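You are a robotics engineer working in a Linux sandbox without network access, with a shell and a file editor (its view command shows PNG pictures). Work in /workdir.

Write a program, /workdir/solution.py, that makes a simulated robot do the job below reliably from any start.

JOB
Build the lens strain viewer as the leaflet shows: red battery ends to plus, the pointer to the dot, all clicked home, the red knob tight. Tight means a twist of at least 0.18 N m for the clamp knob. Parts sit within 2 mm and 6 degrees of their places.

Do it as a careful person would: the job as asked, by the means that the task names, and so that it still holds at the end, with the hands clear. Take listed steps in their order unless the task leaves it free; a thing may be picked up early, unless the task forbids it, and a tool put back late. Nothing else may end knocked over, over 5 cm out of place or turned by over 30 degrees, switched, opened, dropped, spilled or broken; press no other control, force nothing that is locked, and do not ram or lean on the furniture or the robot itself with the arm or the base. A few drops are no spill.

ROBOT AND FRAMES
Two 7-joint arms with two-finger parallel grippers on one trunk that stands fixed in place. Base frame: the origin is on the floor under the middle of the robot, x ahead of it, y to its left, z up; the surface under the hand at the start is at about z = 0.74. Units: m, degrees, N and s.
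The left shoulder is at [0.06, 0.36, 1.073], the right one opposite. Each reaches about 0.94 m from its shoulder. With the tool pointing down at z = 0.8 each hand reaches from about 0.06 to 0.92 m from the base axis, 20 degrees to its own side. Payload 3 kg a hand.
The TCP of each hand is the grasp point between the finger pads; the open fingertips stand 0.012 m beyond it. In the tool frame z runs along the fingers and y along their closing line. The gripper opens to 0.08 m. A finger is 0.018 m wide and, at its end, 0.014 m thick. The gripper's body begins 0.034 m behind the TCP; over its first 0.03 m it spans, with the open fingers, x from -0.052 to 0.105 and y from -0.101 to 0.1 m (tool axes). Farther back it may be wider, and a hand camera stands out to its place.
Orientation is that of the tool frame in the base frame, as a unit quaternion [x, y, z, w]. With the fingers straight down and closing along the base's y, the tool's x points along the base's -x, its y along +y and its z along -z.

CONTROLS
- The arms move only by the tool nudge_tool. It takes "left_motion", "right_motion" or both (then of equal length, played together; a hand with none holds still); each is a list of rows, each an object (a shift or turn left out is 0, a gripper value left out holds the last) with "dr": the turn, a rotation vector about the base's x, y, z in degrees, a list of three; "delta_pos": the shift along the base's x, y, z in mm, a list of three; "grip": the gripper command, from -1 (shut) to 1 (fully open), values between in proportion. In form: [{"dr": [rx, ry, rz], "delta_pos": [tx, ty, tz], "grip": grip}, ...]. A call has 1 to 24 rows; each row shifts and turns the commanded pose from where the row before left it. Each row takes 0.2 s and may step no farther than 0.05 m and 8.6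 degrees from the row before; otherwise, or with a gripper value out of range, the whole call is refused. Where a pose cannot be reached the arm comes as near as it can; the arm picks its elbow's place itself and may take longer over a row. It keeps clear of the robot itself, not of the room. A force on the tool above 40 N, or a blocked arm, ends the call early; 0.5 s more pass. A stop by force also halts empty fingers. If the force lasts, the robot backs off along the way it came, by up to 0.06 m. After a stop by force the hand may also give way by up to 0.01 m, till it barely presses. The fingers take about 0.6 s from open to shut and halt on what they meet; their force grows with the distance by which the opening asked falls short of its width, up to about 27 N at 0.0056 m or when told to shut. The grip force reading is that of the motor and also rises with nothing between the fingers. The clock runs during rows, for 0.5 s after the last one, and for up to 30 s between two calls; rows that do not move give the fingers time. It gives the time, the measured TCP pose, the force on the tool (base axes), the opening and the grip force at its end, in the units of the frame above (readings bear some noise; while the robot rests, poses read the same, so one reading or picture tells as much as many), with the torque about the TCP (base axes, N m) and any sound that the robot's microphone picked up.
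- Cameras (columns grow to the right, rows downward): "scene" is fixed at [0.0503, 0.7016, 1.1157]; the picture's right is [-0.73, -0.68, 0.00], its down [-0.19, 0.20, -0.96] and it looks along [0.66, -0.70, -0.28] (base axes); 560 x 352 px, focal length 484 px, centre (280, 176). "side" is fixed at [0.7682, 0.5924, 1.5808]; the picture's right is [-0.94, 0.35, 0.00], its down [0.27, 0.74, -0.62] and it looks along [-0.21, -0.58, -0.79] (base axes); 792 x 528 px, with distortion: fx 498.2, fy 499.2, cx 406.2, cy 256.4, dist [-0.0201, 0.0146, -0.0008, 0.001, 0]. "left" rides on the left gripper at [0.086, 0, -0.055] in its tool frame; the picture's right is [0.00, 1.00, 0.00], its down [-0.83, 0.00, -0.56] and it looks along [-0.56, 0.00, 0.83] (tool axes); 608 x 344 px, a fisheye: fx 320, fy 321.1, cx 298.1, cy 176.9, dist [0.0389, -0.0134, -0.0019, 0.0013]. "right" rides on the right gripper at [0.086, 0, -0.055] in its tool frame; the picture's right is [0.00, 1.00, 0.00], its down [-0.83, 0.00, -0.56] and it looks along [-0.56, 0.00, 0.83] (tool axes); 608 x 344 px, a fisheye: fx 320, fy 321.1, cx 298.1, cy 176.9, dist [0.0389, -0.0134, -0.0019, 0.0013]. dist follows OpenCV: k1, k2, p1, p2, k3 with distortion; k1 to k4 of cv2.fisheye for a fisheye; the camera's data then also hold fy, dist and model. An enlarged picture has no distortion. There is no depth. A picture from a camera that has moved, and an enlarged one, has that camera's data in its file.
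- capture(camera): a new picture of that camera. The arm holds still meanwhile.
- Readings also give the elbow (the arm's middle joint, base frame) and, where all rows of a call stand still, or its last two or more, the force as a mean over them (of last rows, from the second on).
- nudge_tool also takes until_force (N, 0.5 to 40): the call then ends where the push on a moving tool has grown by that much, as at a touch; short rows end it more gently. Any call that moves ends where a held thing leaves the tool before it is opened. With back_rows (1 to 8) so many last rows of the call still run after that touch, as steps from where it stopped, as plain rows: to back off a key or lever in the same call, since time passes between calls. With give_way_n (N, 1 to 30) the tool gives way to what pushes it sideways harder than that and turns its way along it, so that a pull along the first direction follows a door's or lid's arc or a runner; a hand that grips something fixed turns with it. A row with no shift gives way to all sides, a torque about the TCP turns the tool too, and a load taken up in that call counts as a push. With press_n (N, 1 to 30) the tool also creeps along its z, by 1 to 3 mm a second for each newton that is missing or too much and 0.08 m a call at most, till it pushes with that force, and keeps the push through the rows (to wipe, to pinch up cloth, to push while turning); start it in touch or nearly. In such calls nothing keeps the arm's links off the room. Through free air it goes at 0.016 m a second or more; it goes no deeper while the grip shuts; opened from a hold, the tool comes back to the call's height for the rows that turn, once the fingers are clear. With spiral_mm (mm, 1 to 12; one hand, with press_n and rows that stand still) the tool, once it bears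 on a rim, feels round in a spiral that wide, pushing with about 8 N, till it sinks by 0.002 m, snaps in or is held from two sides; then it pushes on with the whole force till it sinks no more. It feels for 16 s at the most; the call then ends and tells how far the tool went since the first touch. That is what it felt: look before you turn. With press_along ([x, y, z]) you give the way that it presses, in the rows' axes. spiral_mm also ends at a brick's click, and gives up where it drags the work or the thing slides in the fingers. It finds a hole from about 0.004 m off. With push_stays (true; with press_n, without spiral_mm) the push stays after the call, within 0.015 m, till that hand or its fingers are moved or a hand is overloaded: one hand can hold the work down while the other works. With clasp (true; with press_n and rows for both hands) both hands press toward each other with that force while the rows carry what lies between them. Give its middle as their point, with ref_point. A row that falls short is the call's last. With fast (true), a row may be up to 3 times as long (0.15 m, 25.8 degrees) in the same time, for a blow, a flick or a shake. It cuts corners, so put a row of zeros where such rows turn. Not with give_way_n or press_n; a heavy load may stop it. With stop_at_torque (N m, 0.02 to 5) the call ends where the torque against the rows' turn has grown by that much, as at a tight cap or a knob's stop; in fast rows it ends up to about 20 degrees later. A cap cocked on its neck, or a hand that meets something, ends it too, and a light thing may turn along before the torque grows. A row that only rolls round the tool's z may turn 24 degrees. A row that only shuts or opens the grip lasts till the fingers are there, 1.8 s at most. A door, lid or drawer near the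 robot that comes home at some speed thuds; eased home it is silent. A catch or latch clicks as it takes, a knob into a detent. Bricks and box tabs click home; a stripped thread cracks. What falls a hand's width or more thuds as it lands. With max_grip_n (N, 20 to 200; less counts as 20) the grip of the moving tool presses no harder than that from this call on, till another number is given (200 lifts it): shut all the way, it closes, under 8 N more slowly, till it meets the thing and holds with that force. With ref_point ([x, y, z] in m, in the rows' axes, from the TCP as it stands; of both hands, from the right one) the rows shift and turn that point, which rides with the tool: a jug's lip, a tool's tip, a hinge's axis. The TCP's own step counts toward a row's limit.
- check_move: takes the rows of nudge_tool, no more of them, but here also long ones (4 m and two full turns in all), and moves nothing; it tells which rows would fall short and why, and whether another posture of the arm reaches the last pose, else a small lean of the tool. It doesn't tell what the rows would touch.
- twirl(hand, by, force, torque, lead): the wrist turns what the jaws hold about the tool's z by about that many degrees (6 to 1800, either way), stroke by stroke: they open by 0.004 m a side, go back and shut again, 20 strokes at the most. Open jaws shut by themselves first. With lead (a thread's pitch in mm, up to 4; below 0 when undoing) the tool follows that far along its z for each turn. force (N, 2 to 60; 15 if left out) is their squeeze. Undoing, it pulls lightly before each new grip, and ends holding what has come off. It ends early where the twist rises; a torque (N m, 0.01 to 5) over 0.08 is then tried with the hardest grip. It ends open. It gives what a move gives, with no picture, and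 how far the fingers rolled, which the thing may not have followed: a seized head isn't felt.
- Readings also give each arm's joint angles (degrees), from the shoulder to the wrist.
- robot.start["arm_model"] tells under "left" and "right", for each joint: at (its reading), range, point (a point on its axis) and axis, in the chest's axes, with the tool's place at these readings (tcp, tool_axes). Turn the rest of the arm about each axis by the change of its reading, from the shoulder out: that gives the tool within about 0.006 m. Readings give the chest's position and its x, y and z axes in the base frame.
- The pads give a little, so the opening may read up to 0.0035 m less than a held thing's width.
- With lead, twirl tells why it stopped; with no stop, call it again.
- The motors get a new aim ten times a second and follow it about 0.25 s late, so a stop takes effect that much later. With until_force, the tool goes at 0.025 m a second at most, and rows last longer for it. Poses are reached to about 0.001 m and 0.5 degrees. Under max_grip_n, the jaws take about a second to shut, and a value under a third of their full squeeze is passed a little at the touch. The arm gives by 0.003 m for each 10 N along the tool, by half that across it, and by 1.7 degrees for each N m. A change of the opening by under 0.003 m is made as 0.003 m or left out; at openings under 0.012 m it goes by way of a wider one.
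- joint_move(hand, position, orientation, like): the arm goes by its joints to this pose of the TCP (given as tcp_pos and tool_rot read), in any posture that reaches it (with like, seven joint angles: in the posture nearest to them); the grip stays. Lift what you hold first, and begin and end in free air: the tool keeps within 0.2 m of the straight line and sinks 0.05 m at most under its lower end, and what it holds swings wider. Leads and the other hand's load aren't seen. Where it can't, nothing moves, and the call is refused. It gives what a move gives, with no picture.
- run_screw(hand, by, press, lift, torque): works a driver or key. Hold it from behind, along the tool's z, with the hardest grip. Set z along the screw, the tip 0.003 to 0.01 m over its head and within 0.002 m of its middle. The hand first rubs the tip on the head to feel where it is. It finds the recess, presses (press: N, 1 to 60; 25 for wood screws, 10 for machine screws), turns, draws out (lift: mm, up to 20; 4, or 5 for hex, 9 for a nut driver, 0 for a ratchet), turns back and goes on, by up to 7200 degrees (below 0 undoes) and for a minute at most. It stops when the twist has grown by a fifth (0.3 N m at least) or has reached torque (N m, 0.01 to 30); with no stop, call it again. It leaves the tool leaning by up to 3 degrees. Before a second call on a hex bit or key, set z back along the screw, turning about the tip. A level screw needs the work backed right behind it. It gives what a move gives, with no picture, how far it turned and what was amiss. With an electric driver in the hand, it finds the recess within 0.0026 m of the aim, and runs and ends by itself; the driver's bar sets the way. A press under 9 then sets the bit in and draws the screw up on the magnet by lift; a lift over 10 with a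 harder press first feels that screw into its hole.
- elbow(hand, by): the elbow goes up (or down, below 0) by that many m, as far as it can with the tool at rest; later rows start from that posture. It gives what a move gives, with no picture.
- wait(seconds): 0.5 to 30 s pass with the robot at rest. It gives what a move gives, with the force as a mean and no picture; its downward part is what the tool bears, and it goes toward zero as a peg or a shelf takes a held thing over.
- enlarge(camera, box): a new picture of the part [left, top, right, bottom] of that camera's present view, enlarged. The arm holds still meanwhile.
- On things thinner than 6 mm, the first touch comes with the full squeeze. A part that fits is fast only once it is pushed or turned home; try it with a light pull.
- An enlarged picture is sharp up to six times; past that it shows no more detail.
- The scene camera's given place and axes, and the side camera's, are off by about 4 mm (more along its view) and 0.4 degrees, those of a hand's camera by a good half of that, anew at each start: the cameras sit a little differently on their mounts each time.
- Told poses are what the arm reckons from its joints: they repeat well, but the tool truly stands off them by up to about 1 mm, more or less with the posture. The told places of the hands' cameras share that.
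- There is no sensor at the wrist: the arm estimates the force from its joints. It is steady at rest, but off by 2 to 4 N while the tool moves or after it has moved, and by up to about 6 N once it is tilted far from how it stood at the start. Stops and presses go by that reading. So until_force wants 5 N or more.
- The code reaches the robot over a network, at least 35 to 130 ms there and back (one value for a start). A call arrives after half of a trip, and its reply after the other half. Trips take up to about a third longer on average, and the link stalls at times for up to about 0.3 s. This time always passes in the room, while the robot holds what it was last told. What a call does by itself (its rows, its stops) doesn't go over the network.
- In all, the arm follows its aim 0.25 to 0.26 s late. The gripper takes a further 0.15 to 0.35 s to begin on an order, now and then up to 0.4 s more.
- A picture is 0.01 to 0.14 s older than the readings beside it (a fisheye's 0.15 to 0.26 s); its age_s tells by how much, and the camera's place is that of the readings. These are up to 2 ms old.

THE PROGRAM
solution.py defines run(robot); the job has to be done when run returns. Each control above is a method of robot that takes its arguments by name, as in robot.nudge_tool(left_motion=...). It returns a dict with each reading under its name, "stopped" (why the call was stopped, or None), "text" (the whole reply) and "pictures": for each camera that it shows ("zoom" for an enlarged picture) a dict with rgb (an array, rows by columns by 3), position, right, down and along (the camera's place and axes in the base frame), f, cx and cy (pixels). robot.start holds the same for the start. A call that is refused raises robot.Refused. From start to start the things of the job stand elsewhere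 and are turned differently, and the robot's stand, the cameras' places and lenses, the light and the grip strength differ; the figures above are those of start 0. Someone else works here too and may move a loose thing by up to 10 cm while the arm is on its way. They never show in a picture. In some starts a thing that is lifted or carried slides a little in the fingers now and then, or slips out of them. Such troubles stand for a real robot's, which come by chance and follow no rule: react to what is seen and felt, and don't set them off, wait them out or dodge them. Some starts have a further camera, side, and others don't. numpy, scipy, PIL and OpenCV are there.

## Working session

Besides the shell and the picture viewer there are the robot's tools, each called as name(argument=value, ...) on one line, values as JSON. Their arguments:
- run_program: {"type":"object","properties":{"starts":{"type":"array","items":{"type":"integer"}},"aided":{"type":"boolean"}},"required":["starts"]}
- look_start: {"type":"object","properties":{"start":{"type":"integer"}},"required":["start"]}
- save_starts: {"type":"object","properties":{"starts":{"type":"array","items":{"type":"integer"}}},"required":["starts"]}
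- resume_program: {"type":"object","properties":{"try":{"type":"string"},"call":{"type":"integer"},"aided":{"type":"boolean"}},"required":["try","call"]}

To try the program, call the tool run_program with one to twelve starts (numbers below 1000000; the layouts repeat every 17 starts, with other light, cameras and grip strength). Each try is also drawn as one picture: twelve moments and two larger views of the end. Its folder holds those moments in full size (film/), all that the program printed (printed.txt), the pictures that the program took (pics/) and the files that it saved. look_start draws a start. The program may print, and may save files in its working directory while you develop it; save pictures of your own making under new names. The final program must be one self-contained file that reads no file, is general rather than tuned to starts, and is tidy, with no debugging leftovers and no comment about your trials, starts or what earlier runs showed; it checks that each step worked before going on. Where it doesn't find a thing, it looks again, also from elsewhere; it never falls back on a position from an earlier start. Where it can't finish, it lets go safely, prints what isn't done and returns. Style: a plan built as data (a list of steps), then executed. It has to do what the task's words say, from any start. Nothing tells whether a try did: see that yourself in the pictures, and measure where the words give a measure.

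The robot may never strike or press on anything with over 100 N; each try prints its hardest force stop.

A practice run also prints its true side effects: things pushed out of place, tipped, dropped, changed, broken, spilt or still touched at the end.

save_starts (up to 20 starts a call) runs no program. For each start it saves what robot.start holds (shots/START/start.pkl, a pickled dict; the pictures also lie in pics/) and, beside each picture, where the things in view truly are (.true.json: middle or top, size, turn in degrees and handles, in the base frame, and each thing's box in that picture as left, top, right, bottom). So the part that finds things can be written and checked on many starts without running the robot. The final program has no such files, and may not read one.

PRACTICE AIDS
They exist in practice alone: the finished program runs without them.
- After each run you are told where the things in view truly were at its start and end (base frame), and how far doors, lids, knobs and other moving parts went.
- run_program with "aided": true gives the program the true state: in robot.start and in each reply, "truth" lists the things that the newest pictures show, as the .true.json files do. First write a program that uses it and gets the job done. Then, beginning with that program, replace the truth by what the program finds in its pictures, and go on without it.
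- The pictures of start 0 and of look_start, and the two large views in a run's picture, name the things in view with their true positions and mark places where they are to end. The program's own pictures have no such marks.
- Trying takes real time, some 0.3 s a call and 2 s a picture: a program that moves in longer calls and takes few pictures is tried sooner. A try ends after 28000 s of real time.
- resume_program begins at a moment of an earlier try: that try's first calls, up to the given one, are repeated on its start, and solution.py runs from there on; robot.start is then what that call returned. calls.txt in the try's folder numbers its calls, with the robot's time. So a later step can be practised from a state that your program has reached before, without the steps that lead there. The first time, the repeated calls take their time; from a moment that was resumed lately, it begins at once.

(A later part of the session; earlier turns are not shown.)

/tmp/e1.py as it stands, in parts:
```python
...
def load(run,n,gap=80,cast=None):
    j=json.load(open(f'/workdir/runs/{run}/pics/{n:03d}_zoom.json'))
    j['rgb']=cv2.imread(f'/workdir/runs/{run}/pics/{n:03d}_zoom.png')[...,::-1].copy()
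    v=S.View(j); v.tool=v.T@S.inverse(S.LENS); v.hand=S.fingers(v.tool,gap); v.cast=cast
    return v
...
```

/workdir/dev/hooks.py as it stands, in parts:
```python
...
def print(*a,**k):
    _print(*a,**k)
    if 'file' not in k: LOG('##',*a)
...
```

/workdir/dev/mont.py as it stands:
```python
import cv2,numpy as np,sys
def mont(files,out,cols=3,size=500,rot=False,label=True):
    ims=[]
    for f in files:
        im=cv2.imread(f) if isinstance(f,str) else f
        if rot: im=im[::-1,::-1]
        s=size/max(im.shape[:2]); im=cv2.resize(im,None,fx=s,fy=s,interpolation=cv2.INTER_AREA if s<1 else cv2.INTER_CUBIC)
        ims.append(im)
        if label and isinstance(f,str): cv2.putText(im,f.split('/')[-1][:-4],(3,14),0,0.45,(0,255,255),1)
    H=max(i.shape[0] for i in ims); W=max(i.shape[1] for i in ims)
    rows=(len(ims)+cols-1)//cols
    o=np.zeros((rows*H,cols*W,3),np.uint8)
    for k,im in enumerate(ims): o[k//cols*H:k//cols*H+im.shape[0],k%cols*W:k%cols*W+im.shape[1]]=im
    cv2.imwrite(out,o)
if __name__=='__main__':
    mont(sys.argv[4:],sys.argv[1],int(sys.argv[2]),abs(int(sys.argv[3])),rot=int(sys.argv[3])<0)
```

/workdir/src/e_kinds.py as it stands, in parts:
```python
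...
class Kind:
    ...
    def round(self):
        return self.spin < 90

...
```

```bash
cd /workdir && cat > dev/sw2.py <<'E'
import glob,json,numpy as np
for d in sorted(glob.glob('/workdir/runs/06[0-4]*')+glob.glob('/workdir/runs/05[789]*')):
    C=[l.split() for l in open(d+'/calls.txt')]
    tw=[k for k,c in enumerate(C) if c[-1]=='twirl']
    if not tw: continue
    n=sum(c[-1]=='enlarge' for c in C[:tw[0]])
    P=sorted(glob.glob(d+'/pics/*zoom.json'),key=lambda f:int(f.split('/')[-1].split('_')[0]))
    J=[json.load(open(p)) for p in P[n-1:n+1]]
    print(d[-12:],[p.split('/')[-1][:-10] for p in P[n-1:n+1]],[np.round(np.array(j['position'])*1000,1).tolist() for j in J],np.diff([float(C[k][1]) for k in [tw[0]-1]+tw+[tw[-1]+1]]).round())
E
python dev/sw2.py
```

```text
057_start230 ['499', '510'] [[547.5, 14.7, 979.6], [614.7, -11.7, 984.2]] [63. 64. 45.  2.]
057_start231 ['672', '681'] [[498.2, -86.6, 981.9], [528.6, -105.7, 987.7]] [63. 64. 48.  2.]
057_start232 ['524', '534'] [[600.0, 11.3, 979.4], [656.9, -12.1, 988.0]] [66. 68. 41.  2.]
057_start233 ['703', '718'] [[545.4, 62.1, 982.6], [587.6, 39.6, 988.2]] [63. 64. 39.  2.]
057_start234 ['514', '524'] [[447.7, 63.0, 979.7], [535.2, 42.4, 986.3]] [62. 64. 45.  2.]
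057_start235 ['636', '650'] [[547.1, -36.2, 979.7], [630.3, -58.5, 984.4]] [63. 64. 46.  2.]
058_start236 ['524', '534'] [[599.6, 63.9, 979.0], [660.2, 40.5, 985.1]] [61. 63. 38.  2.]
058_start237 ['602', '611'] [[600.1, 13.2, 980.4], [671.5, -11.6, 985.5]] [63. 65. 45.  2.]
058_start238 ['565', '576'] [[650.3, 12.6, 986.0], [701.0, -13.0, 990.3]] [64. 65. 47.  2.]
058_start239 ['655', '666'] [[598.1, 9.6, 979.6], [661.4, -16.7, 982.5]] [63. 64. 46.  2.]
058_start240 ['499', '509'] [[597.8, 62.1, 980.3], [656.1, 37.5, 985.3]] [61. 64. 38.  2.]
058_start241 ['647', '661'] [[496.9, 63.3, 980.3], [480.3, 86.0, 985.1]] [62. 62. 38.  2.]
059_start242 ['564', '576'] [[598.6, -37.0, 979.7], [648.7, -60.8, 986.1]] [61. 63. 45.  2.]
059_start243 ['574', '589'] [[546.3, 62.5, 980.3], [590.9, 38.9, 984.6]] [63. 63. 46.  2.]
059_start244 ['717', '728'] [[597.8, 55.7, 979.5], [650.2, 30.9, 982.4]] [62. 65. 38.  2.]
059_start245 ['550', '559'] [[548.7, 14.9, 979.9], [594.5, -7.9, 985.4]] [63. 65. 38.  2.]
059_start246 ['607', '616'] [[596.8, 12.1, 979.3], [643.0, -11.9, 985.1]] [62. 62. 44.  2.]
060_start247 ['491', '505'] [[547.6, 12.7, 979.6], [590.7, -9.1, 988.7]] [63. 65. 39.  2.]
060_start248 ['607', '617'] [[499.8, -88.2, 981.8], [571.3, -110.3, 990.8]] [64. 63. 45.  2.]
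060_start249 ['545', '559'] [[598.2, 15.5, 980.1], [669.6, -10.9, 983.4]] [61. 62. 49.  2.]
060_start250 ['581', '590'] [[548.8, 63.9, 984.1], [618.4, 38.3, 989.5]] [63. 63. 46.  2.]
060_start257 ['510', '525'] [[599.4, 65.1, 979.6], [597.4, 65.9, 983.8]] [63. 64. 39.  2.]
060_start261 ['565', '579'] [[597.8, 63.0, 979.8], [673.0, 39.3, 985.2]] [61. 64. 44.  2.]
061_start251 ['569', '583'] [[446.8, 64.1, 979.5], [500.4, 37.5, 986.2]] [63. 65. 38.  2.]
061_start252 ['661', '674'] [[549.7, -35.4, 979.9], [621.3, -61.8, 984.8]] [63. 63. 46.  2.]
061_start253 ['568', '577'] [[598.9, 62.7, 979.5], [585.3, 78.6, 984.6]] [63. 62. 37.  2.]
061_start254 ['608', '619'] [[596.9, 11.4, 980.5], [679.1, -11.1, 985.1]] [64. 65. 45.  2.]
061_start255 ['556', '567'] [[647.6, 14.1, 985.2], [688.3, -10.9, 988.7]] [63. 63. 47.  2.]
061_start256 ['776', '790'] [[599.7, 13.3, 980.2], [642.5, -9.1, 985.6]] [66. 65. 39.  2.]
062_start258 ['748', '758'] [[495.5, 60.3, 979.9], [538.7, 33.7, 982.7]] [63. 63. 39.  2.]
062_start259 ['567', '576'] [[599.1, -36.8, 979.4], [638.8, -60.2, 983.5]] [62. 64. 39.  2.]
062_start260 ['567', '581'] [[547.8, 62.1, 979.1], [572.2, 44.3, 983.3]] [62. 63. 38.  2.]
062_start262 ['531', '541'] [[547.0, 13.3, 979.6], [615.4, -12.1, 984.0]] [63. 63. 45.  2.]
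062_start263 ['588', '600'] [[597.1, 14.2, 979.9], [661.3, -14.5, 983.4]] [63. 64. 39.  2.]
062_start270 ['568', '582'] [[600.2, 62.1, 980.1], [666.3, 38.8, 988.8]] [62. 63. 46.  2.]
063_start260 ['718', '727'] [[547.7, 62.0, 979.6], [595.1, 37.7, 984.7]] [62. 62. 38.  2.]
063_start264 ['494', '509'] [[547.2, 12.4, 979.9], [612.4, -12.5, 986.0]] [63. 65. 46.  2.]
063_start265 ['551', '564'] [[497.7, -88.4, 982.1], [546.4, -112.6, 989.7]] [63. 64. 39.  2.]
063_start266 ['560', '569'] [[597.3, 13.2, 979.2], [639.8, -9.5, 986.4]] [63. 64. 39.  2.]
063_start267 ['492', '501'] [[548.4, 63.8, 982.9], [595.9, 39.9, 987.0]] [65. 64. 38.  2.]
063_start268 ['545', '559'] [[448.9, 60.9, 979.9], [509.8, 37.6, 984.7]] [64. 66. 38.  2.]
064_start269 ['659', '673'] [[550.6, -34.7, 979.5], [610.4, -59.5, 985.4]] [62. 64. 38.  2.]
064_start271 ['620', '635'] [[598.9, 13.8, 979.8], [651.8, -10.9, 985.9]] [62. 63. 45.  2.]
064_start272 ['574', '583'] [[650.2, 10.6, 985.2], [681.1, -10.2, 989.9]] [64. 64. 39.  2.]
064_start273 ['596', '611'] [[598.1, 10.0, 980.4], [738.9, 95.1, 983.4]] [62. 73. 51.  2.]
064_start274 ['560', '575'] [[600.3, 61.3, 980.2], [648.2, 38.7, 984.9]] [63. 64. 40.  2.]
064_start275 ['674', '688'] [[501.0, 62.9, 979.2], [586.8, 41.1, 984.6]] [62. 62. 44.  2.]
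```

```bash
cd /workdir && A=runs/064_start273/pics; B=runs/064_start274/pics; python dev/mont.py pics/a.png 4 380 $A/{571,596,611,637}_zoom.png $B/{535,560,575,604}_zoom.png; sed -n 550,566p runs/064_start273/calls.txt | tr '\n' ';'
```

```text
550 908.3 s enlarge;551 909.8 s nudge_tool;552 910.6 s nudge_tool;553 911.5 s nudge_tool;554 912.3 s nudge_tool;555 913.1 s nudge_tool;556 913.9 s nudge_tool;557 916.4 s nudge_tool;558 978.8 s twirl;559 1052.1 s twirl;560 1103.0 s twirl;561 1105.0 s nudge_tool;562 1105.1 s enlarge;563 1108.0 s joint_move;564 1109.9 s joint_move;565 1111.1 s nudge_tool;566 1111.9 s nudge_tool;
```

View /workdir/pics/a.png

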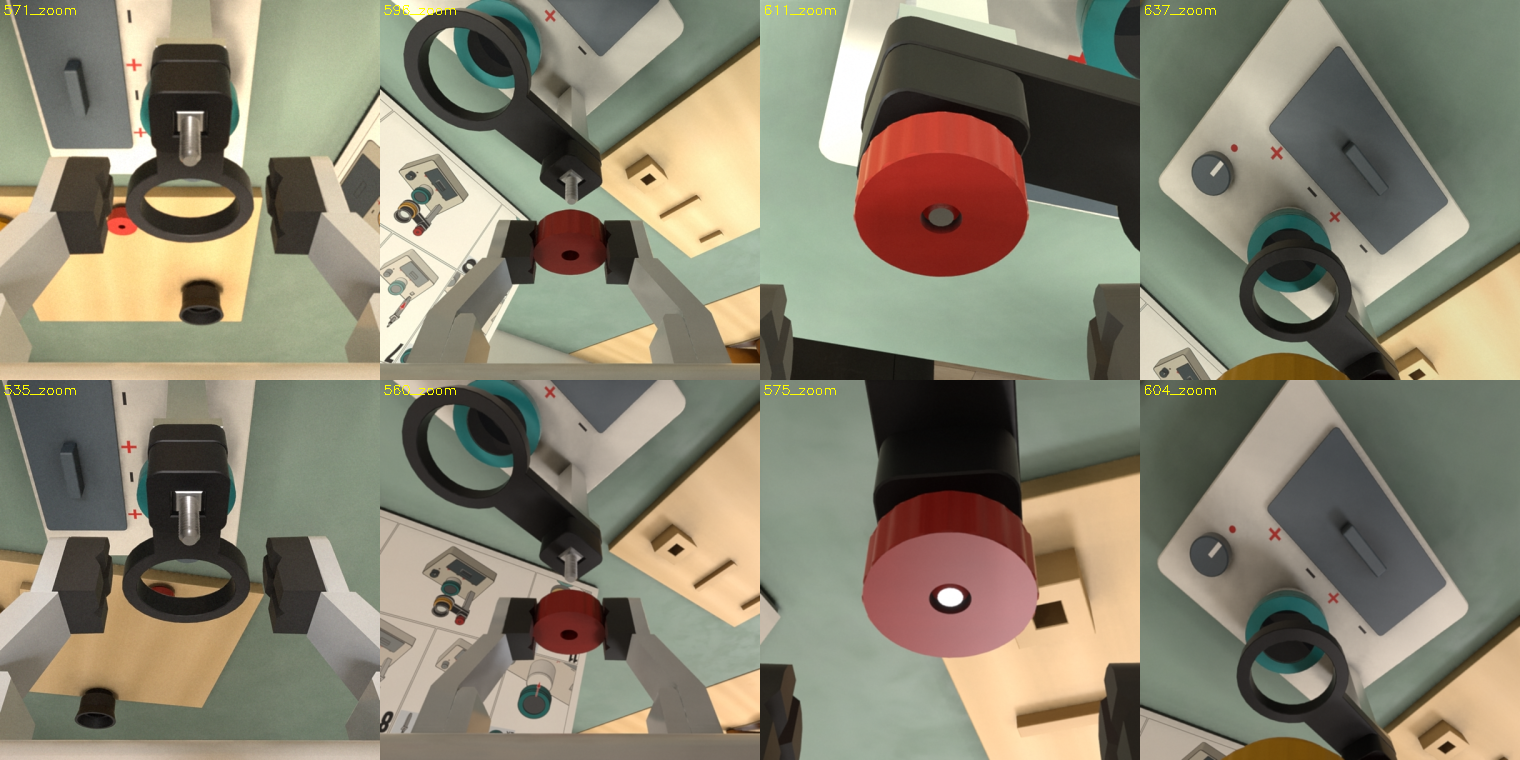

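```bash
cd /workdir && cat > dev/swx0.py <<'E'
import numpy as np
from scipy.spatial.transform import Rotation as Rot
np.set_printoptions(precision=1,suppress=True)
class X:
    def __init__(s,robot,hand='right'): s.r,s.h,s.last=robot,hand,robot.start
    def call(s,n,**k): s.last=getattr(s.r,n)(**k); return s.last
    def tcp(s): return np.array(s.last[s.h+'_tcp_pos'])*1000
    def yaw(s):
        y=Rot.from_quat(s.last[s.h+'_tool_rot']).as_matrix()[:,1]; return np.degrees(np.arctan2(y[1],y[0]))
    def truth(s,tag):
        t={x['name']:x for x in s.r.capture(camera='scene')['truth']}
        a,c,k=(t.get(n) for n in('filter arm','square column','clamp knob'))
        s.a,s.c=np.array(a['centre'])*1000,np.array(c['centre'])*1000; d=s.a-s.c
        print(tag,'swivel %.1f'%(np.degrees(np.arctan2(d[1],d[0]))+90),'armyaw',a['yaw'],'tilt',a['tilt'],'col',s.c,c['yaw'],'knob',k and (round(k['centre'][2]*1000,1),k['yaw']),'tcp',s.tcp(),'F',np.array(s.last[s.h+'_force']),'gap %.1f'%(s.last[s.h+'_finger_gap']*1000))
    def twirl(s,by,**k):
        r=s.call('twirl',hand=s.h,by=by,force=15,**{**dict(torque=.27,lead=1 if by>0 else -1),**k}); s.truth('twirl %d rolled %s %s'%(by,r.get('fingers rolled'),str(r['stopped'])[:40]))
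    def move(s,d,dr=0,step=20,**k):
        n=int(max(np.linalg.norm(d)/step,abs(dr)/8))+1
        s.call('nudge_tool',**{s.h+'_motion':[{'delta_pos':list(np.array(d)/n),'dr':[0,0,dr/n]}]*n},**k)
    def grip(s,gap,**k): s.call('nudge_tool',**{s.h+'_motion':[{'grip':gap/40-1},{'delta_pos':[0,0,0]},{'delta_pos':[0,0,0]}]},**k)
E
cat dev/swx0.py - > solution.py <<'E'
def run(robot):
    x=X(robot); x.truth('start')
    for k in range(3): x.twirl(900)
    knob=x.tcp(); yaw=x.yaw(); print('yaw',yaw)
    x.move([0,0,35]); x.grip(78)
    ring=x.c+[0,-68,0]
    turn=(180-yaw+180)%360-180
    x.move([ring[0]-x.tcp()[0],ring[1]-x.tcp()[1],0],turn); print('yaw',x.yaw())
    x.move([ring[0]-x.tcp()[0],ring[1]-x.tcp()[1],872-x.tcp()[2]],step=5,until_force=8); x.truth('down')
    for g in (66,63,60,57,54,0): x.grip(g); x.truth('grip %d'%g)
    x.grip(78); x.truth('open')
E
```

```text
(no output)
```

resume_program(try="064_start273", call=557, aided=true)

```text
start 273: the program ran to its end; ended at 1107 s after 26 calls; force stops 0; side effects: none; picture: runs/065_start273/film.png
truly, at the start (base frame, m): diffuser cup middle [0.459, -0.328, 0.761], turned -111.0 degrees; teal filter ring middle [0.566, -0.407, 0.756], turned -48.0 degrees; filter arm middle [0.674, 0.327, 0.771], turned -90.0 degrees; yellow filter ring middle [0.476, -0.198, 0.761], turned 21.0 degrees; eyepiece middle [0.672, -0.314, 0.766], turned 33.0 degrees; battery middle [0.661, 0.478, 0.747], turned -167.0 degrees; battery middle [0.612, 0.119, 0.747], turned -52.0 degrees; battery cover middle [0.468, 0.42, 0.757], turned -167.0 degrees; lamp module middle [0.663, -0.472, 0.751], turned -85.0 degrees; square column middle [0.669, 0.205, 0.821], turned -90.0 degrees; clamp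 knob middle [0.599, -0.171, 0.759], turned -160.0 degrees; dimmer knob middle [0.542, -0.212, 0.76], turned 66.0 degrees; left strain viewer parts board middle [0.599, 0.285, 0.755], turned -90.0 degrees; viewer housing middle [0.629, 0.005, 0.764], turned -90.0 degrees; right strain viewer parts board middle [0.599, -0.275, 0.75], turned -90.0 degrees
truly, at the end (base frame, m): diffuser cup middle [0.659, 0.006, 0.792], turned -65.0 degrees; teal filter ring middle [0.658, 0.005, 0.804], turned -94.0 degrees; filter arm middle [0.659, 0.033, 0.87], turned -90.0 degrees; yellow filter ring middle [0.476, -0.198, 0.761], turned 21.0 degrees; eyepiece middle [0.672, -0.314, 0.766], turned 33.0 degrees; battery middle [0.591, -0.024, 0.766], turned -90.0 degrees; battery middle [0.591, 0.034, 0.766], turned -89.0 degrees; battery cover middle [0.591, 0.005, 0.783], turned 91.0 degrees; lamp module middle [0.659, 0.005, 0.79], turned -90.0 degrees; square column middle [0.659, 0.073, 0.829], turned -180.0 degrees; clamp knob middle [0.659, 0.073, 0.89], turned -176.0 degrees; dimmer knob middle [0.661, -0.061, 0.786], turned -89.0 degrees; viewer housing middle [0.628, 0.005, 0.764], turned -90.0 degrees; strain viewer leaflet middle [0.902, -0.014, 0.873], turned -102.0 degrees; left strain viewer parts board middle [0.599, 0.285, 0.755], turned -90.0 degrees; right strain viewer parts board middle [0.599, -0.275, 0.75], turned -90.0 degrees
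start swivel 0.0 armyaw -90.0 tilt 2 col [659.  73. 829.] -180.0 knob (896.0, -160.0) tcp [659.4  73.  903.3] F [1.1 2.6 2.9] gap 26.7
twirl 900 rolled 900.0 None swivel 0.0 armyaw -90.0 tilt 2 col [659.  73. 829.] -180.0 knob (893.0, 20.0) tcp [659.   72.6 900.2] F [3.4 1.  0.2] gap 42.0
twirl 900 rolled 900.0 None swivel 0.0 armyaw -90.0 tilt 2 col [658.  73. 829.] -180.0 knob (891.0, -162.0) tcp [658.8  72.7 897.6] F [3.  4.4 1.3] gap 42.0
twirl 900 rolled 354.0 the twist at the wrist rose to the torqu swivel 0.0 armyaw -90.0 tilt 0 col [659.  73. 829.] -180.0 knob (890.0, -176.0) tcp [659.1  73.1 897.5] F [ 0.   2.2 -0.3] gap 41.8
yaw 168.87131440932228
yaw 179.8307038005891
down swivel 0.0 armyaw -90.0 tilt 0 col [659.  73. 829.] -180.0 knob (890.0, -176.0) tcp [659.1   5.8 871.6] F [2.9 2.4 2.9] gap 77.8
grip 66 swivel 0.0 armyaw -90.0 tilt 0 col [659.  73. 829.] -180.0 knob (890.0, -176.0) tcp [659.1   5.9 871.5] F [2.9 2.4 3.1] gap 65.8
grip 63 swivel 0.0 armyaw -90.0 tilt 0 col [659.  73. 829.] -180.0 knob (890.0, -176.0) tcp [659.1   5.6 871.4] F [2.3 2.1 1.3] gap 62.8
grip 60 swivel 0.0 armyaw -90.0 tilt 0 col [659.  73. 829.] -180.0 knob (890.0, -176.0) tcp [659.1   5.6 871.4] F [2.3 2.2 1.1] gap 59.8
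grip 57 swivel 0.0 armyaw -90.0 tilt 0 col [659.  73. 829.] -180.0 knob (890.0, -176.0) tcp [659.1   5.6 871.4] F [2.3 2.1 1.2] gap 56.9
grip 54 swivel 0.0 armyaw -90.0 tilt 0 col [659.  73. 829.] -180.0 knob (890.0, -176.0) tcp [659.3   5.5 871.4] F [2.3 2.9 1.2] gap 55.0
grip 0 swivel 0.0 armyaw -90.0 tilt 0 col [659.  73. 829.] -180.0 knob (890.0, -176.0) tcp [659.3   5.5 871.4] F [2.5 2.9 1.2] gap 54.8
open swivel 0.0 armyaw -90.0 tilt 0 col [659.  73. 829.] -180.0 knob (890.0, -176.0) tcp [659.3   5.6 871.4] F [2.3 2.9 1.1] gap 77.8
```

```bash
cd /workdir && cat dev/swx0.py - > solution.py <<'E'
def run(robot):
    x=X(robot); x.truth('start')
    knob=x.tcp(); yaw=x.yaw(); print('yaw',yaw)
    x.move([0,0,35]); x.grip(78)
    ring=x.c+[0,-68,0]
    turn=(180-yaw+180)%360-180
    x.move([ring[0]-x.tcp()[0],ring[1]-x.tcp()[1],0],turn); print('yaw',x.yaw())
    x.move([ring[0]-x.tcp()[0],ring[1]-x.tcp()[1],872-x.tcp()[2]],step=5,until_force=8); x.truth('down')
    for g in (66,63,60,57,54,0): x.grip(g); x.truth('grip %d'%g)
    x.grip(78); x.truth('open')
    x.move([0,0,60]); x.grip(42); x.move([*(x.c-x.tcp())[:2],0]); x.move([*(x.c-x.tcp())[:2],899-x.tcp()[2]],step=5,until_force=8)
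    x.twirl(900); x.twirl(900)
    # the other way
    x.move([0,0,35]); x.grip(78); ring=x.c+[0,-68,0]; turn=(180-x.yaw()+180)%360-180
    x.move([ring[0]-x.tcp()[0],ring[1]-x.tcp()[1],0],turn)
    x.move([ring[0]-4-x.tcp()[0],ring[1]-x.tcp()[1],872-x.tcp()[2]],step=5,until_force=8); x.truth('down')
    for g in (63,60,57,54,0): x.grip(g); x.truth('grip %d'%g)
    x.grip(78); x.truth('open')
E
```

```text
(no output)
```

resume_program(try="064_start273", call=560, aided=true)

```text
start 273: the program ran to its end; ended at 1172 s after 45 calls; force stops 0; side effects: none; picture: runs/066_start273/film.png
truly, at the start (base frame, m): diffuser cup middle [0.459, -0.328, 0.761], turned -111.0 degrees; teal filter ring middle [0.566, -0.407, 0.756], turned -48.0 degrees; filter arm middle [0.674, 0.327, 0.771], turned -90.0 degrees; yellow filter ring middle [0.476, -0.198, 0.761], turned 21.0 degrees; eyepiece middle [0.672, -0.314, 0.766], turned 33.0 degrees; battery middle [0.661, 0.478, 0.747], turned -167.0 degrees; battery middle [0.612, 0.119, 0.747], turned -52.0 degrees; battery cover middle [0.468, 0.42, 0.757], turned -167.0 degrees; lamp module middle [0.663, -0.472, 0.751], turned -85.0 degrees; square column middle [0.669, 0.205, 0.821], turned -90.0 degrees; clamp knob middle [0.599, -0.171, 0.759], turned -160.0 degrees; dimmer knob middle [0.542, -0.212, 0.76], turned 66.0 degrees; left strain viewer parts board middle [0.599, 0.285, 0.755], turned -90.0 degrees; viewer housing middle [0.629, 0.005, 0.764], turned -90.0 degrees; right strain viewer parts board middle [0.599, -0.275, 0.75], turned -90.0 degrees
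truly, at the end (base frame, m): diffuser cup middle [0.658, 0.006, 0.792], turned -65.0 degrees; teal filter ring middle [0.657, 0.006, 0.804], turned -95.0 degrees; filter arm middle [0.655, 0.033, 0.87], turned -93.0 degrees; yellow filter ring middle [0.476, -0.198, 0.761], turned 21.0 degrees; eyepiece middle [0.672, -0.314, 0.766], turned 33.0 degrees; battery cover middle [0.589, 0.006, 0.783], turned 91.0 degrees; square column middle [0.657, 0.074, 0.829], turned -180.0 degrees; clamp knob middle [0.657, 0.074, 0.89], turned -176.0 degrees; dimmer knob middle [0.659, -0.06, 0.786], turned -90.0 degrees; viewer housing middle [0.626, 0.006, 0.764], turned -90.0 degrees; strain viewer leaflet middle [0.902, -0.014, 0.873], turned -102.0 degrees; left strain viewer parts board middle [0.599, 0.285, 0.755], turned -90.0 degrees; right strain viewer parts board middle [0.599, -0.275, 0.75], turned -90.0 degrees
2.1
yaw -75.06716703412266
yaw -179.99885379327338
down swivel -2.8 armyaw -93.0 tilt 0 col [657.  74. 829.] 180.0 knob (890.0, -176.0) tcp [657.8   6.4 871.8] F [1.6 2.  1.3] gap 78.1
grip 66 swivel -2.8 armyaw -93.0 tilt 0 col [657.  74. 829.] 180.0 knob (890.0, -176.0) tcp [657.8   6.3 871.7] F [1.5 3.3 1.4] gap 66.1
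grip 63 swivel -2.8 armyaw -93.0 tilt 0 col [657.  74. 829.] 180.0 knob (890.0, -176.0) tcp [657.8   6.3 871.7] F [1.7 3.2 1.4] gap 63.1
grip 60 swivel -2.8 armyaw -93.0 tilt 0 col [657.  74. 829.] 180.0 knob (890.0, -176.0) tcp [656.8   6.4 871.6] F [-1.3  3.2  1.2] gap 60.6
grip 57 swivel -4.2 armyaw -93.0 tilt 0 col [658.  74. 829.] 180.0 knob (890.0, -176.0) tcp [656.    6.4 871.4] F [-4.8  1.6  1.1] gap 57.4
grip 54 swivel -2.8 armyaw -93.0 tilt 0 col [658.  74. 830.] 180.0 knob (890.0, -176.0) tcp [656.    6.3 871.8] F [-4.7  0.5  2.3] gap 55.2
grip 0 swivel -1.4 armyaw -93.0 tilt 1 col [658.  74. 830.] 180.0 knob (890.0, -176.0) tcp [656.3   6.3 871.8] F [-4.7  1.4  2. ] gap 55.0
open swivel -2.8 armyaw -93.0 tilt 0 col [657.  74. 829.] 180.0 knob (890.0, -176.0) tcp [655.    6.5 871.5] F [ 2.3  2.2 -0.5] gap 78.0
twirl 900 rolled 2.0 the twist at the wrist rose to the torqu swivel -2.8 armyaw -93.0 tilt 0 col [657.  74. 829.] -180.0 knob (890.0, -176.0) tcp [658.3  74.  899. ] F [1.  0.9 1.3] gap 42.9
twirl 900 rolled 1.0 the twist at the wrist rose to the torqu swivel -2.8 armyaw -93.0 tilt 0 col [657.  74. 829.] -180.0 knob (890.0, -176.0) tcp [658.3  74.1 899. ] F [0.5 2.4 0.9] gap 41.8
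down swivel -2.8 armyaw -93.0 tilt 0 col [657.  74. 829.] -180.0 knob (890.0, -176.0) tcp [652.9   5.  872.7] F [1.8 1.5 2.3] gap 77.8
grip 63 swivel -2.8 armyaw -93.0 tilt 0 col [657.  74. 829.] -180.0 knob (890.0, -176.0) tcp [652.9   5.  872.8] F [1.8 1.5 2.3] gap 62.8
grip 60 swivel -2.8 armyaw -93.0 tilt 0 col [657.  74. 829.] -180.0 knob (890.0, -176.0) tcp [652.9   5.  872.8] F [1.9 1.5 2.4] gap 59.8
grip 57 swivel -2.8 armyaw -93.0 tilt 0 col [657.  74. 829.] -180.0 knob (890.0, -176.0) tcp [653.9   5.2 873.2] F [ 3.1 -0.3  1.8] gap 57.1
grip 54 swivel -2.8 armyaw -93.0 tilt 0 col [657.  74. 829.] 180.0 knob (890.0, -176.0) tcp [654.2   5.1 873.3] F [6.  0.5 1.5] gap 55.2
grip 0 swivel -2.8 armyaw -93.0 tilt 0 col [657.  74. 829.] -180.0 knob (890.0, -176.0) tcp [654.2   5.2 873.2] F [5.7 0.4 1.5] gap 55.0
open swivel -2.8 armyaw -93.0 tilt 0 col [657.  74. 829.] -180.0 knob (890.0, -176.0) tcp [654.2   5.2 873.3] F [1.2 0.7 1.8] gap 78.0
```

```bash
cd /workdir && cat dev/swx0.py - > solution.py <<'E'
def run(robot):
    x=X(robot); x.truth('start')
    def square(off):
        x.grip(42); x.move([0,0,35]); x.grip(78); ring=x.c+[off,-68,0]; turn=(180-x.yaw()+180)%360-180
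        x.move([ring[0]-x.tcp()[0],ring[1]-x.tcp()[1],0],turn)
        x.move([ring[0]-x.tcp()[0],ring[1]-x.tcp()[1],872-x.tcp()[2]],step=5,until_force=8); x.truth('down')
        for g in (60,57,0): x.grip(g); x.truth('grip %d'%g)
        x.grip(78); x.truth('open')
        x.move([0,0,60]); x.grip(42); x.move([*(x.c-x.tcp())[:2],0]); x.move([*(x.c-x.tcp())[:2],899-x.tcp()[2]],step=5,until_force=8)
    for back,off in ((120,0),(120,-4),(180,0),(90,-4),(120,0)):
        print('---- back',back,'off',off)
        x.twirl(-back,torque=.45); square(off); x.twirl(900)
E
```

```text
(no output)
```

resume_program(try="064_start273", call=560, aided=true)

```text
start 273: the program ran to its end; ended at 1403 s after 111 calls; force stops 0; side effects: none; picture: runs/067_start273/film.png
truly, at the start (base frame, m): diffuser cup middle [0.459, -0.328, 0.761], turned -111.0 degrees; teal filter ring middle [0.566, -0.407, 0.756], turned -48.0 degrees; filter arm middle [0.674, 0.327, 0.771], turned -90.0 degrees; yellow filter ring middle [0.476, -0.198, 0.761], turned 21.0 degrees; eyepiece middle [0.672, -0.314, 0.766], turned 33.0 degrees; battery middle [0.661, 0.478, 0.747], turned -167.0 degrees; battery middle [0.612, 0.119, 0.747], turned -52.0 degrees; battery cover middle [0.468, 0.42, 0.757], turned -167.0 degrees; lamp module middle [0.663, -0.472, 0.751], turned -85.0 degrees; square column middle [0.669, 0.205, 0.821], turned -90.0 degrees; clamp knob middle [0.599, -0.171, 0.759], turned -160.0 degrees; dimmer knob middle [0.542, -0.212, 0.76], turned 66.0 degrees; left strain viewer parts board middle [0.599, 0.285, 0.755], turned -90.0 degrees; viewer housing middle [0.629, 0.005, 0.764], turned -90.0 degrees; right strain viewer parts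 board middle [0.599, -0.275, 0.75], turned -90.0 degrees
truly, at the end (base frame, m): diffuser cup middle [0.655, 0.008, 0.792], turned -64.0 degrees; teal filter ring middle [0.655, 0.008, 0.804], turned -93.0 degrees; filter arm middle [0.653, 0.035, 0.87], turned -91.0 degrees; yellow filter ring middle [0.476, -0.198, 0.761], turned 21.0 degrees; eyepiece middle [0.672, -0.314, 0.766], turned 33.0 degrees; battery cover middle [0.587, 0.006, 0.783], turned 92.0 degrees; square column middle [0.654, 0.076, 0.829], turned -179.0 degrees; clamp knob middle [0.654, 0.076, 0.89], turned -169.0 degrees; dimmer knob middle [0.659, -0.058, 0.786], turned -88.0 degrees; viewer housing middle [0.624, 0.007, 0.764], turned -89.0 degrees; left strain viewer parts board middle [0.599, 0.285, 0.755], turned -90.0 degrees; strain viewer leaflet middle [0.902, -0.014, 0.873], turned -102.0 degrees; right strain viewer parts board middle [0.599, -0.275, 0.75], turned -90.0 degrees
(890.0, -4.0) tcp [655.5   7.3 871.3] F [1.8 1.5 3.9] gap 54.8
open swivel 0.0 armyaw -91.0 tilt 1 col [655.  75. 829.] -179.0 knob (890.0, -4.0) tcp [655.5   7.3 871.3] F [1.6 1.5 3.8] gap 77.7
twirl 900 rolled 164.0 the twist at the wrist rose to the torqu swivel 0.0 armyaw -90.0 tilt 0 col [654.  75. 829.] -179.0 knob (890.0, -173.0) tcp [655.3  74.5 898.9] F [1.5 1.9 1.5] gap 43.0
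---- back 90 off -4
twirl -90 rolled -90.0 None swivel 0.0 armyaw -90.0 tilt 0 col [654.  75. 829.] -179.0 knob (890.0, -84.0) tcp [656.1  74.3 899.1] F [2.1 2.1 2.9] gap 42.0
down swivel 0.0 armyaw -90.0 tilt 0 col [654.  75. 829.] -179.0 knob (890.0, -84.0) tcp [650.6   7.2 871.7] F [1.8 2.8 2.6] gap 78.0
grip 60 swivel -1.4 armyaw -92.0 tilt 0 col [654.  75. 829.] -179.0 knob (890.0, -84.0) tcp [650.5   7.2 871.7] F [2.2 2.6 2.8] gap 60.0
grip 57 swivel -1.4 armyaw -93.0 tilt 0 col [654.  75. 829.] -179.0 knob (890.0, -84.0) tcp [651.1   7.  872. ] F [4.3 1.8 2.5] gap 57.4
grip 0 swivel -2.8 armyaw -93.0 tilt 0 col [654.  75. 829.] -179.0 knob (890.0, -84.0) tcp [651.8   6.9 872. ] F [6.8 2.5 1.8] gap 55.0
open swivel -1.4 armyaw -92.0 tilt 0 col [654.  75. 829.] -179.0 knob (890.0, -84.0) tcp [652.    6.9 872. ] F [1.8 2.  1.8] gap 78.0
twirl 900 rolled 88.0 the twist at the wrist rose to the torqu swivel -1.4 armyaw -92.0 tilt 0 col [654.  75. 829.] -179.0 knob (890.0, -172.0) tcp [654.8  75.  898.1] F [1.3 2.5 0.6] gap 42.8
---- back 120 off 0
twirl -120 rolled -120.0 None swivel -1.4 armyaw -91.0 tilt 1 col [654.  75. 829.] -179.0 knob (890.0, -51.0) tcp [655.1  74.5 898.6] F [ 2.5  2.  -0.7] gap 42.0
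down swivel -1.4 armyaw -91.0 tilt 1 col [654.  75. 829.] -179.0 knob (890.0, -51.0) tcp [653.6   6.9 872.1] F [0.  1.3 3.6] gap 78.0
grip 60 swivel -1.4 armyaw -91.0 tilt 1 col [654.  75. 829.] -179.0 knob (890.0, -51.0) tcp [653.5   6.9 872.1] F [-0.3  1.3  3.8] gap 60.0
grip 57 swivel -1.4 armyaw -91.0 tilt 1 col [654.  75. 829.] -179.0 knob (890.0, -51.0) tcp [653.5   6.9 872.1] F [-0.2  1.2  3.7] gap 57.0
grip 0 swivel -1.4 armyaw -91.0 tilt 1 col [654.  75. 829.] -179.0 knob (890.0, -51.0) tcp [653.6   6.8 872.1] F [-0.1  1.3  3.7] gap 54.9
open swivel -1.4 armyaw -91.0 tilt 1 col [654.  75. 829.] -179.0 knob (890.0, -51.0) tcp [653.6   6.8 872.1] F [-0.2  1.2  3.6] gap 77.8
twirl 900 rolled 113.0 the twist at the wrist rose to the torqu swivel -1.4 armyaw -91.0 tilt 0 col [654.  76. 829.] -179.0 knob (890.0, -169.0) tcp [654.6  75.3 898.7] F [1.1 1.  2.1] gap 42.0
```

```bash
cd /workdir && cut -c1-190 runs/067_start273/printed.txt | head -24; cat src/c_hand.py; sed -n 1,110p src/a_geom.py
```

```text
start swivel -2.8 armyaw -93.0 tilt 0 col [657.  74. 829.] 180.0 knob (890.0, -176.0) tcp [658.8  73.1 894.7] F [ 1.   1.9 -0.7] gap 42.1
---- back 120 off 0
twirl -120 rolled -120.0 None swivel -2.8 armyaw -93.0 tilt 0 col [657.  74. 829.] 180.0 knob (890.0, -58.0) tcp [658.3  73.  895. ] F [0.5 2.2 0.3] gap 42.1
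down swivel -2.8 armyaw -93.0 tilt 0 col [657.  74. 829.] 180.0 knob (890.0, -58.0) tcp [657.2   7.1 872.5] F [0.4 2.1 0.3] gap 78.1
grip 60 swivel -1.4 armyaw -92.0 tilt 1 col [657.  74. 829.] 180.0 knob (890.0, -58.0) tcp [657.2   7.1 872.3] F [0.6 2.1 0.1] gap 60.1
grip 57 swivel 0.0 armyaw -91.0 tilt 1 col [657.  74. 829.] 180.0 knob (890.0, -58.0) tcp [657.2   7.1 872.3] F [0.6 2.2 0. ] gap 57.1
grip 0 swivel 0.0 armyaw -91.0 tilt 1 col [657.  74. 829.] 180.0 knob (890.0, -58.0) tcp [657.2   7.  872.3] F [0.5 2.1 0. ] gap 54.8
open swivel 0.0 armyaw -91.0 tilt 1 col [657.  74. 829.] 180.0 knob (890.0, -58.0) tcp [657.2   7.  872.3] F [ 0.3  2.  -0.1] gap 77.7
twirl 900 rolled 113.0 the twist at the wrist rose to the torqu swivel -1.4 armyaw -90.0 tilt 0 col [656.  75. 829.] -179.0 knob (890.0, -170.0) tcp [656.5  74.7 898.3] F [-0.1  2.6  1.4] ga
---- back 120 off -4
twirl -120 rolled -120.0 None swivel 0.0 armyaw -90.0 tilt 1 col [655.  75. 829.] -179.0 knob (890.0, -50.0) tcp [656.4  74.  898.9] F [1.9 2.6 2.7] gap 42.0
down swivel 0.0 armyaw -90.0 tilt 1 col [655.  75. 829.] -179.0 knob (890.0, -50.0) tcp [651.1   6.7 871.3] F [1.4 1.6 3.1] gap 78.0
grip 60 swivel -1.4 armyaw -93.0 tilt 0 col [655.  75. 829.] -179.0 knob (890.0, -50.0) tcp [651.2   6.7 871.5] F [1.6 1.5 3.1] gap 60.0
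grip 57 swivel -2.8 armyaw -93.0 tilt 0 col [655.  75. 829.] -179.0 knob (890.0, -50.0) tcp [652.1   6.6 871.7] F [4.  3.1 2.4] gap 57.4
grip 0 swivel -2.9 armyaw -93.0 tilt 0 col [655.  74. 829.] -179.0 knob (890.0, -50.0) tcp [652.8   6.3 871.8] F [6.  2.4 2.7] gap 55.0
open swivel -2.8 armyaw -91.0 tilt 1 col [656.  74. 829.] -179.0 knob (890.0, -50.0) tcp [652.9   6.3 871.8] F [1.3 2.5 2.2] gap 78.0
twirl 900 rolled 113.0 the twist at the wrist rose to the torqu swivel -1.4 armyaw -91.0 tilt 0 col [655.  75. 829.] -179.0 knob (890.0, -178.0) tcp [656.4  74.3 898. ] F [0.7 1.8 1.8] gap 4
---- back 180 off 0
twirl -180 rolled -180.0 None swivel -1.4 armyaw -91.0 tilt 1 col [655.  75. 829.] -179.0 knob (890.0, -4.0) tcp [656.7  73.7 898.9] F [1.5 1.9 1.5] gap 41.8
down swivel -1.4 armyaw -91.0 tilt 1 col [655.  75. 829.] -179.0 knob (890.0, -4.0) tcp [655.5   7.3 871.2] F [1.7 1.5 3.7] gap 77.8
grip 60 swivel -1.4 armyaw -91.0 tilt 1 col [655.  75. 829.] -179.0 knob (890.0, -4.0) tcp [655.5   7.3 871.3] F [1.8 1.5 3.7] gap 59.8
grip 57 swivel 0.0 armyaw -91.0 tilt 1 col [655.  75. 829.] -179.0 knob (890.0, -4.0) tcp [655.5   7.3 871.3] F [1.6 1.5 3.9] gap 56.9
grip 0 swivel 0.0 armyaw -91.0 tilt 1 col [655.  75. 829.] -179.0 knob (890.0, -4.0) tcp [655.5   7.3 871.3] F [1.8 1.5 3.9] gap 54.8
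open swivel 0.0 armyaw -91.0 tilt 1 col [655.  75. 829.] -179.0 knob (890.0, -4.0) tcp [655.5   7.3 871.3] F [1.6 1.5 3.8] gap 77.7


# ---------------------------------------------------------------- the hand, in its tool frame

LENS = frame((86, 0, -55), (-0.5624, 0, 0.8269), Y)
FINGER = Shape([block(9, 7.25, -6, 12, shift(y=7.25), round_by=1),
                block(10, 4, -11, 11, shift(0, 16, -14) @ turn(X, 30)),
                block(11, 7.5, -35, -22, shift(y=18.5))])
PALM = Shape([block(20, 104, -158, -34, round_by=5),
              block(13, 18, -82, -43, shift(-40)),
              block(13, 15, -25, 1, LENS @ turn(Z, 90)),
              block(32, 6, -6, 6, shift(52, 0, -82) @ turn(Y, -22)),
              Solid([(0, -290), (46, -290), (46, -105), (0, -105)])], step=4)


def fingers(tool, gap):
    return [(FINGER, tool @ turn(Z, a) @ shift(y=gap / 2)) for a in (0, 180)]


def finger_points(gap):
    one = FINGER.points + gap / 2 * Y
    return np.r_[one, one * (1, -1, 1)]


def upright(place, yaw=0.0, pitch=0.0):
    """A tool pose with the fingers down; a pitch above 0 raises the camera's side."""
    return shift(*place) @ turn(Z, yaw) @ turn(Y, 180 + pitch)


def looking_at(point, distance, yaw, pitch):
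    """The tool pose that puts a point on the camera's axis."""
    return upright(point - apply(upright((0, 0, 0), yaw, pitch) @ LENS, (0, 0, distance)), yaw, pitch)
"""Builds the lens strain viewer with two arms and their hand cameras.

Lengths are in mm and angles in degrees. A pose is a 4 x 4 matrix in the base frame.
"""
from collections import namedtuple
from dataclasses import dataclass
from itertools import islice, product

import cv2
import numpy as np
from scipy.ndimage import gaussian_filter1d
from scipy.optimize import least_squares
from scipy.spatial import KDTree
from scipy.spatial.transform import Rotation
from scipy.stats import theilslopes

X, Y, Z = np.eye(3)


# ---------------------------------------------------------------- poses

def unit(v):
    v = np.asarray(v, float)
    return v / (np.linalg.norm(v, axis=-1, keepdims=True) + 1e-12)


def pose(place=(0, 0, 0), axes=None):
    T = np.eye(4)
    T[:3, 3] = place
    if axes is not None:
        T[:3, :3] = axes
    return T


def shift(x=0.0, y=0.0, z=0.0):
    return pose((x, y, z))


def turn(axis, degrees):
    return pose(axes=Rotation.from_rotvec(unit(axis) * np.radians(degrees)).as_matrix())


def twist(v):
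    """The pose for a shift v[:3] and a rotation vector v[3:6] in degrees."""
    return pose(v[:3], Rotation.from_rotvec(v[3:6], degrees=True).as_matrix())


def untwist(T):
    return np.r_[T[:3, 3], Rotation.from_matrix(T[:3, :3]).as_rotvec(degrees=True)]


def inverse(T):
    return pose(-T[:3, :3].T @ T[:3, 3], T[:3, :3].T)


def apply(T, points):
    return np.asarray(points, float) @ T[:3, :3].T + T[:3, 3]


def frame(place, z, x=X):
    """The pose with the given z axis whose x axis lies nearest to x."""
    z = unit(z)
    x = np.asarray(x, float) - z * (z @ x)
    x = unit(x if np.linalg.norm(x) > 1e-6 else np.cross(z, Y if abs(z[1]) < 0.9 else X))
    return pose(place, np.c_[x, np.cross(z, x), z])


def angle(a, b):
    return np.degrees(np.arccos(np.clip(unit(a) @ unit(b), -1, 1)))


def heading(v):
    return np.degrees(np.arctan2(v[1], v[0]))


def wrap(degrees, period=360):
    return (degrees + period / 2) % period - period / 2


def apart(A, B):
    """The distance and the angle between two poses."""
    d = untwist(inverse(A) @ B)
    return np.linalg.norm(d[:3]), np.linalg.norm(d[3:])


def close_to(A, B, distance, tilt):
    """Whether two poses have their origins and their z axes that close together."""
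    return np.linalg.norm(A[:3, 3] - B[:3, 3]) < distance and angle(A[:3, 2], B[:3, 2]) < tilt


def blend(A, B, share):
    """The pose that share of the way from A to B."""
    axes = twist(untwist(inverse(A) @ B) * share)[:3, :3]
    return pose(A[:3, 3] + share * (B[:3, 3] - A[:3, 3]), A[:3, :3] @ axes)


# ---------------------------------------------------------------- shapes

class Solid:
    """A profile of (radius, z) points swept round an axis, or round a rectangle with the half sides `core`.

    The profile runs from the underside outward and up. `lines` numbers the points whose rings show
    as edges from any side; other rings count only where they bound the outline.
    """
    RIM = 16.0

    def __init__(self, profile, core=(0, 0), at=None, lines=(), outline=True, colour=None):
        self.profile, self.core = np.array(profile, float), np.array(core, float)
        self.at = np.eye(4) if at is None else at
        self.lines, self.outline, self.colour = lines, outline, colour
```

```bash
cd /workdir && cat dev/swx0.py - > solution.py <<'E'
def run(robot):
    x=X(robot); x.truth('start')
    x.twirl(900); x.twirl(900)
    for z in (897,895.5,894.5,893.5,901.5,902.5):
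        print('---- z',z)
        x.move([*(x.c-x.tcp())[:2],z+0.7-x.tcp()[2]],step=2); x.twirl(900)
        x.move([*(x.c-x.tcp())[:2],899-x.tcp()[2]],step=2); x.twirl(-360,torque=.45)
E
```

```text
(no output)
```

resume_program(try="064_start273", call=557, aided=true)

```text
start 273: the program ran to its end; ended at 1459 s after 41 calls; force stops 0; side effects: none; picture: runs/068_start273/film.png
truly, at the start (base frame, m): diffuser cup middle [0.459, -0.328, 0.761], turned -111.0 degrees; teal filter ring middle [0.566, -0.407, 0.756], turned -48.0 degrees; filter arm middle [0.674, 0.327, 0.771], turned -90.0 degrees; yellow filter ring middle [0.476, -0.198, 0.761], turned 21.0 degrees; eyepiece middle [0.672, -0.314, 0.766], turned 33.0 degrees; battery middle [0.661, 0.478, 0.747], turned -167.0 degrees; battery middle [0.612, 0.119, 0.747], turned -52.0 degrees; battery cover middle [0.468, 0.42, 0.757], turned -167.0 degrees; lamp module middle [0.663, -0.472, 0.751], turned -85.0 degrees; square column middle [0.669, 0.205, 0.821], turned -90.0 degrees; clamp knob middle [0.599, -0.171, 0.759], turned -160.0 degrees; dimmer knob middle [0.542, -0.212, 0.76], turned 66.0 degrees; left strain viewer parts board middle [0.599, 0.285, 0.755], turned -90.0 degrees; viewer housing middle [0.629, 0.005, 0.764], turned -90.0 degrees; right strain viewer parts board middle [0.599, -0.275, 0.75], turned -90.0 degrees
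truly, at the end (base frame, m): diffuser cup middle [0.66, 0.009, 0.792], turned -65.0 degrees; teal filter ring middle [0.659, 0.009, 0.804], turned -94.0 degrees; filter arm middle [0.659, 0.036, 0.87], turned -90.0 degrees; yellow filter ring middle [0.476, -0.198, 0.761], turned 21.0 degrees; eyepiece middle [0.672, -0.314, 0.766], turned 33.0 degrees; battery cover middle [0.592, 0.008, 0.783], turned 91.0 degrees; square column middle [0.659, 0.076, 0.829], turned -179.0 degrees; clamp knob middle [0.659, 0.076, 0.89], turned 172.0 degrees; dimmer knob middle [0.663, -0.058, 0.786], turned -89.0 degrees; viewer housing middle [0.629, 0.008, 0.764], turned -89.0 degrees; strain viewer leaflet middle [0.902, -0.014, 0.873], turned -102.0 degrees; left strain viewer parts board middle [0.599, 0.285, 0.755], turned -90.0 degrees; right strain viewer parts board middle [0.599, -0.275, 0.75], turned -90.0 degrees
 20.0) tcp [659.4  73.  900.6] F [2.  1.9 0.1] gap 42.0
twirl 900 rolled 900.0 None swivel 0.0 armyaw -90.0 tilt 2 col [659.  73. 829.] -180.0 knob (891.0, -160.0) tcp [659.2  73.1 896.4] F [2.2 2.1 0.8] gap 42.1
---- z 897
twirl 900 rolled 354.0 the twist at the wrist rose to the torqu swivel 0.0 armyaw -90.0 tilt 0 col [658.  73. 829.] -180.0 knob (890.0, -175.0) tcp [659.1  73.2 897.6] F [1.2 2.  0.3] gap 42.6
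twirl -360 rolled -360.0 None swivel 0.0 armyaw -90.0 tilt 2 col [658.  74. 829.] -180.0 knob (890.0, -179.0) tcp [658.8  73.9 899.8] F [1.3 2.2 1.6] gap 42.0
---- z 895.5
twirl 900 rolled 334.0 the twist at the wrist rose to the torqu swivel 0.0 armyaw -89.0 tilt 0 col [658.  74. 829.] -179.0 knob (890.0, -169.0) tcp [658.8  74.2 895.1] F [0.3 2.7 0.3] gap 42.0
twirl -360 rolled -360.0 None swivel 1.4 armyaw -89.0 tilt 2 col [657.  74. 829.] -179.0 knob (890.0, -179.0) tcp [658.1  74.1 900.1] F [0.8 1.7 0.9] gap 42.0
---- z 894.5
twirl 900 rolled 333.0 the twist at the wrist rose to the torqu swivel 0.0 armyaw -90.0 tilt 0 col [659.  75. 829.] -179.0 knob (890.0, 162.0) tcp [659.2  75.6 894.7] F [-0.4  1.7  0. ] gap 42.0
twirl -360 rolled -191.0 the twist at the wrist rose to the torqu swivel 1.4 armyaw -90.0 tilt 0 col [658.  76. 829.] -179.0 knob (890.0, 164.0) tcp [658.9  75.2 900.6] F [1.6 0.9 1.5] gap 41.8
---- z 893.5
twirl 900 rolled 2.0 the twist at the wrist rose to the torqu swivel 1.4 armyaw -90.0 tilt 0 col [658.  76. 829.] -179.0 knob (890.0, 164.0) tcp [658.2  77.1 894.7] F [1.3 2.1 0.2] gap 42.1
twirl -360 rolled -360.0 None swivel 0.0 armyaw -90.0 tilt 0 col [659.  76. 829.] -179.0 knob (890.0, 166.0) tcp [659.4  74.6 900.2] F [1.4 1.6 2.3] gap 41.8
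---- z 901.5
twirl 900 rolled 17.0 the twist at the wrist rose to the torqu swivel 0.0 armyaw -90.0 tilt 0 col [659.  76. 829.] -179.0 knob (890.0, 166.0) tcp [659.1  76.2 903. ] F [2.2 0.6 2.5] gap 42.0
twirl -360 rolled -251.0 the twist at the wrist rose to the torqu swivel 1.4 armyaw -90.0 tilt 0 col [659.  76. 829.] -179.0 knob (890.0, 170.0) tcp [659.9  75.6 900.2] F [2.  2.1 0.5] gap 42.8
---- z 902.5
twirl 900 rolled 15.0 the twist at the wrist rose to the torqu swivel 1.4 armyaw -90.0 tilt 0 col [659.  76. 829.] -179.0 knob (890.0, 170.0) tcp [658.8  76.7 903.4] F [2.4 0.7 2. ] gap 41.8
twirl -360 rolled -165.0 the twist at the wrist rose to the torqu swivel 0.0 armyaw -90.0 tilt 0 col [659.  76. 829.] -179.0 knob (890.0, 172.0) tcp [659.7  76.4 899.2] F [1.6 1.7 1.7] gap 42.0
```

```bash
cd /workdir && grep -v "^twirl -360" runs/068_start273/printed.txt | cut -c1-170 | head -12
```

```text
start swivel 0.0 armyaw -90.0 tilt 2 col [659.  73. 829.] -180.0 knob (896.0, -160.0) tcp [659.4  73.  903.3] F [1.1 2.6 2.9] gap 26.7
twirl 900 rolled 900.0 None swivel 0.0 armyaw -90.0 tilt 2 col [659.  73. 829.] -180.0 knob (893.0, 20.0) tcp [659.4  73.  900.6] F [2.  1.9 0.1] gap 42.0
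twirl 900 rolled 900.0 None swivel 0.0 armyaw -90.0 tilt 2 col [659.  73. 829.] -180.0 knob (891.0, -160.0) tcp [659.2  73.1 896.4] F [2.2 2.1 0.8] gap 42.1
---- z 897
twirl 900 rolled 354.0 the twist at the wrist rose to the torqu swivel 0.0 armyaw -90.0 tilt 0 col [658.  73. 829.] -180.0 knob (890.0, -175.0) tcp [659.1  73.2 897.6] F 
---- z 895.5
twirl 900 rolled 334.0 the twist at the wrist rose to the torqu swivel 0.0 armyaw -89.0 tilt 0 col [658.  74. 829.] -179.0 knob (890.0, -169.0) tcp [658.8  74.2 895.1] F 
---- z 894.5
twirl 900 rolled 333.0 the twist at the wrist rose to the torqu swivel 0.0 armyaw -90.0 tilt 0 col [659.  75. 829.] -179.0 knob (890.0, 162.0) tcp [659.2  75.6 894.7] F [
---- z 893.5
twirl 900 rolled 2.0 the twist at the wrist rose to the torqu swivel 1.4 armyaw -90.0 tilt 0 col [658.  76. 829.] -179.0 knob (890.0, 164.0) tcp [658.2  77.1 894.7] F [1.
---- z 901.5
```

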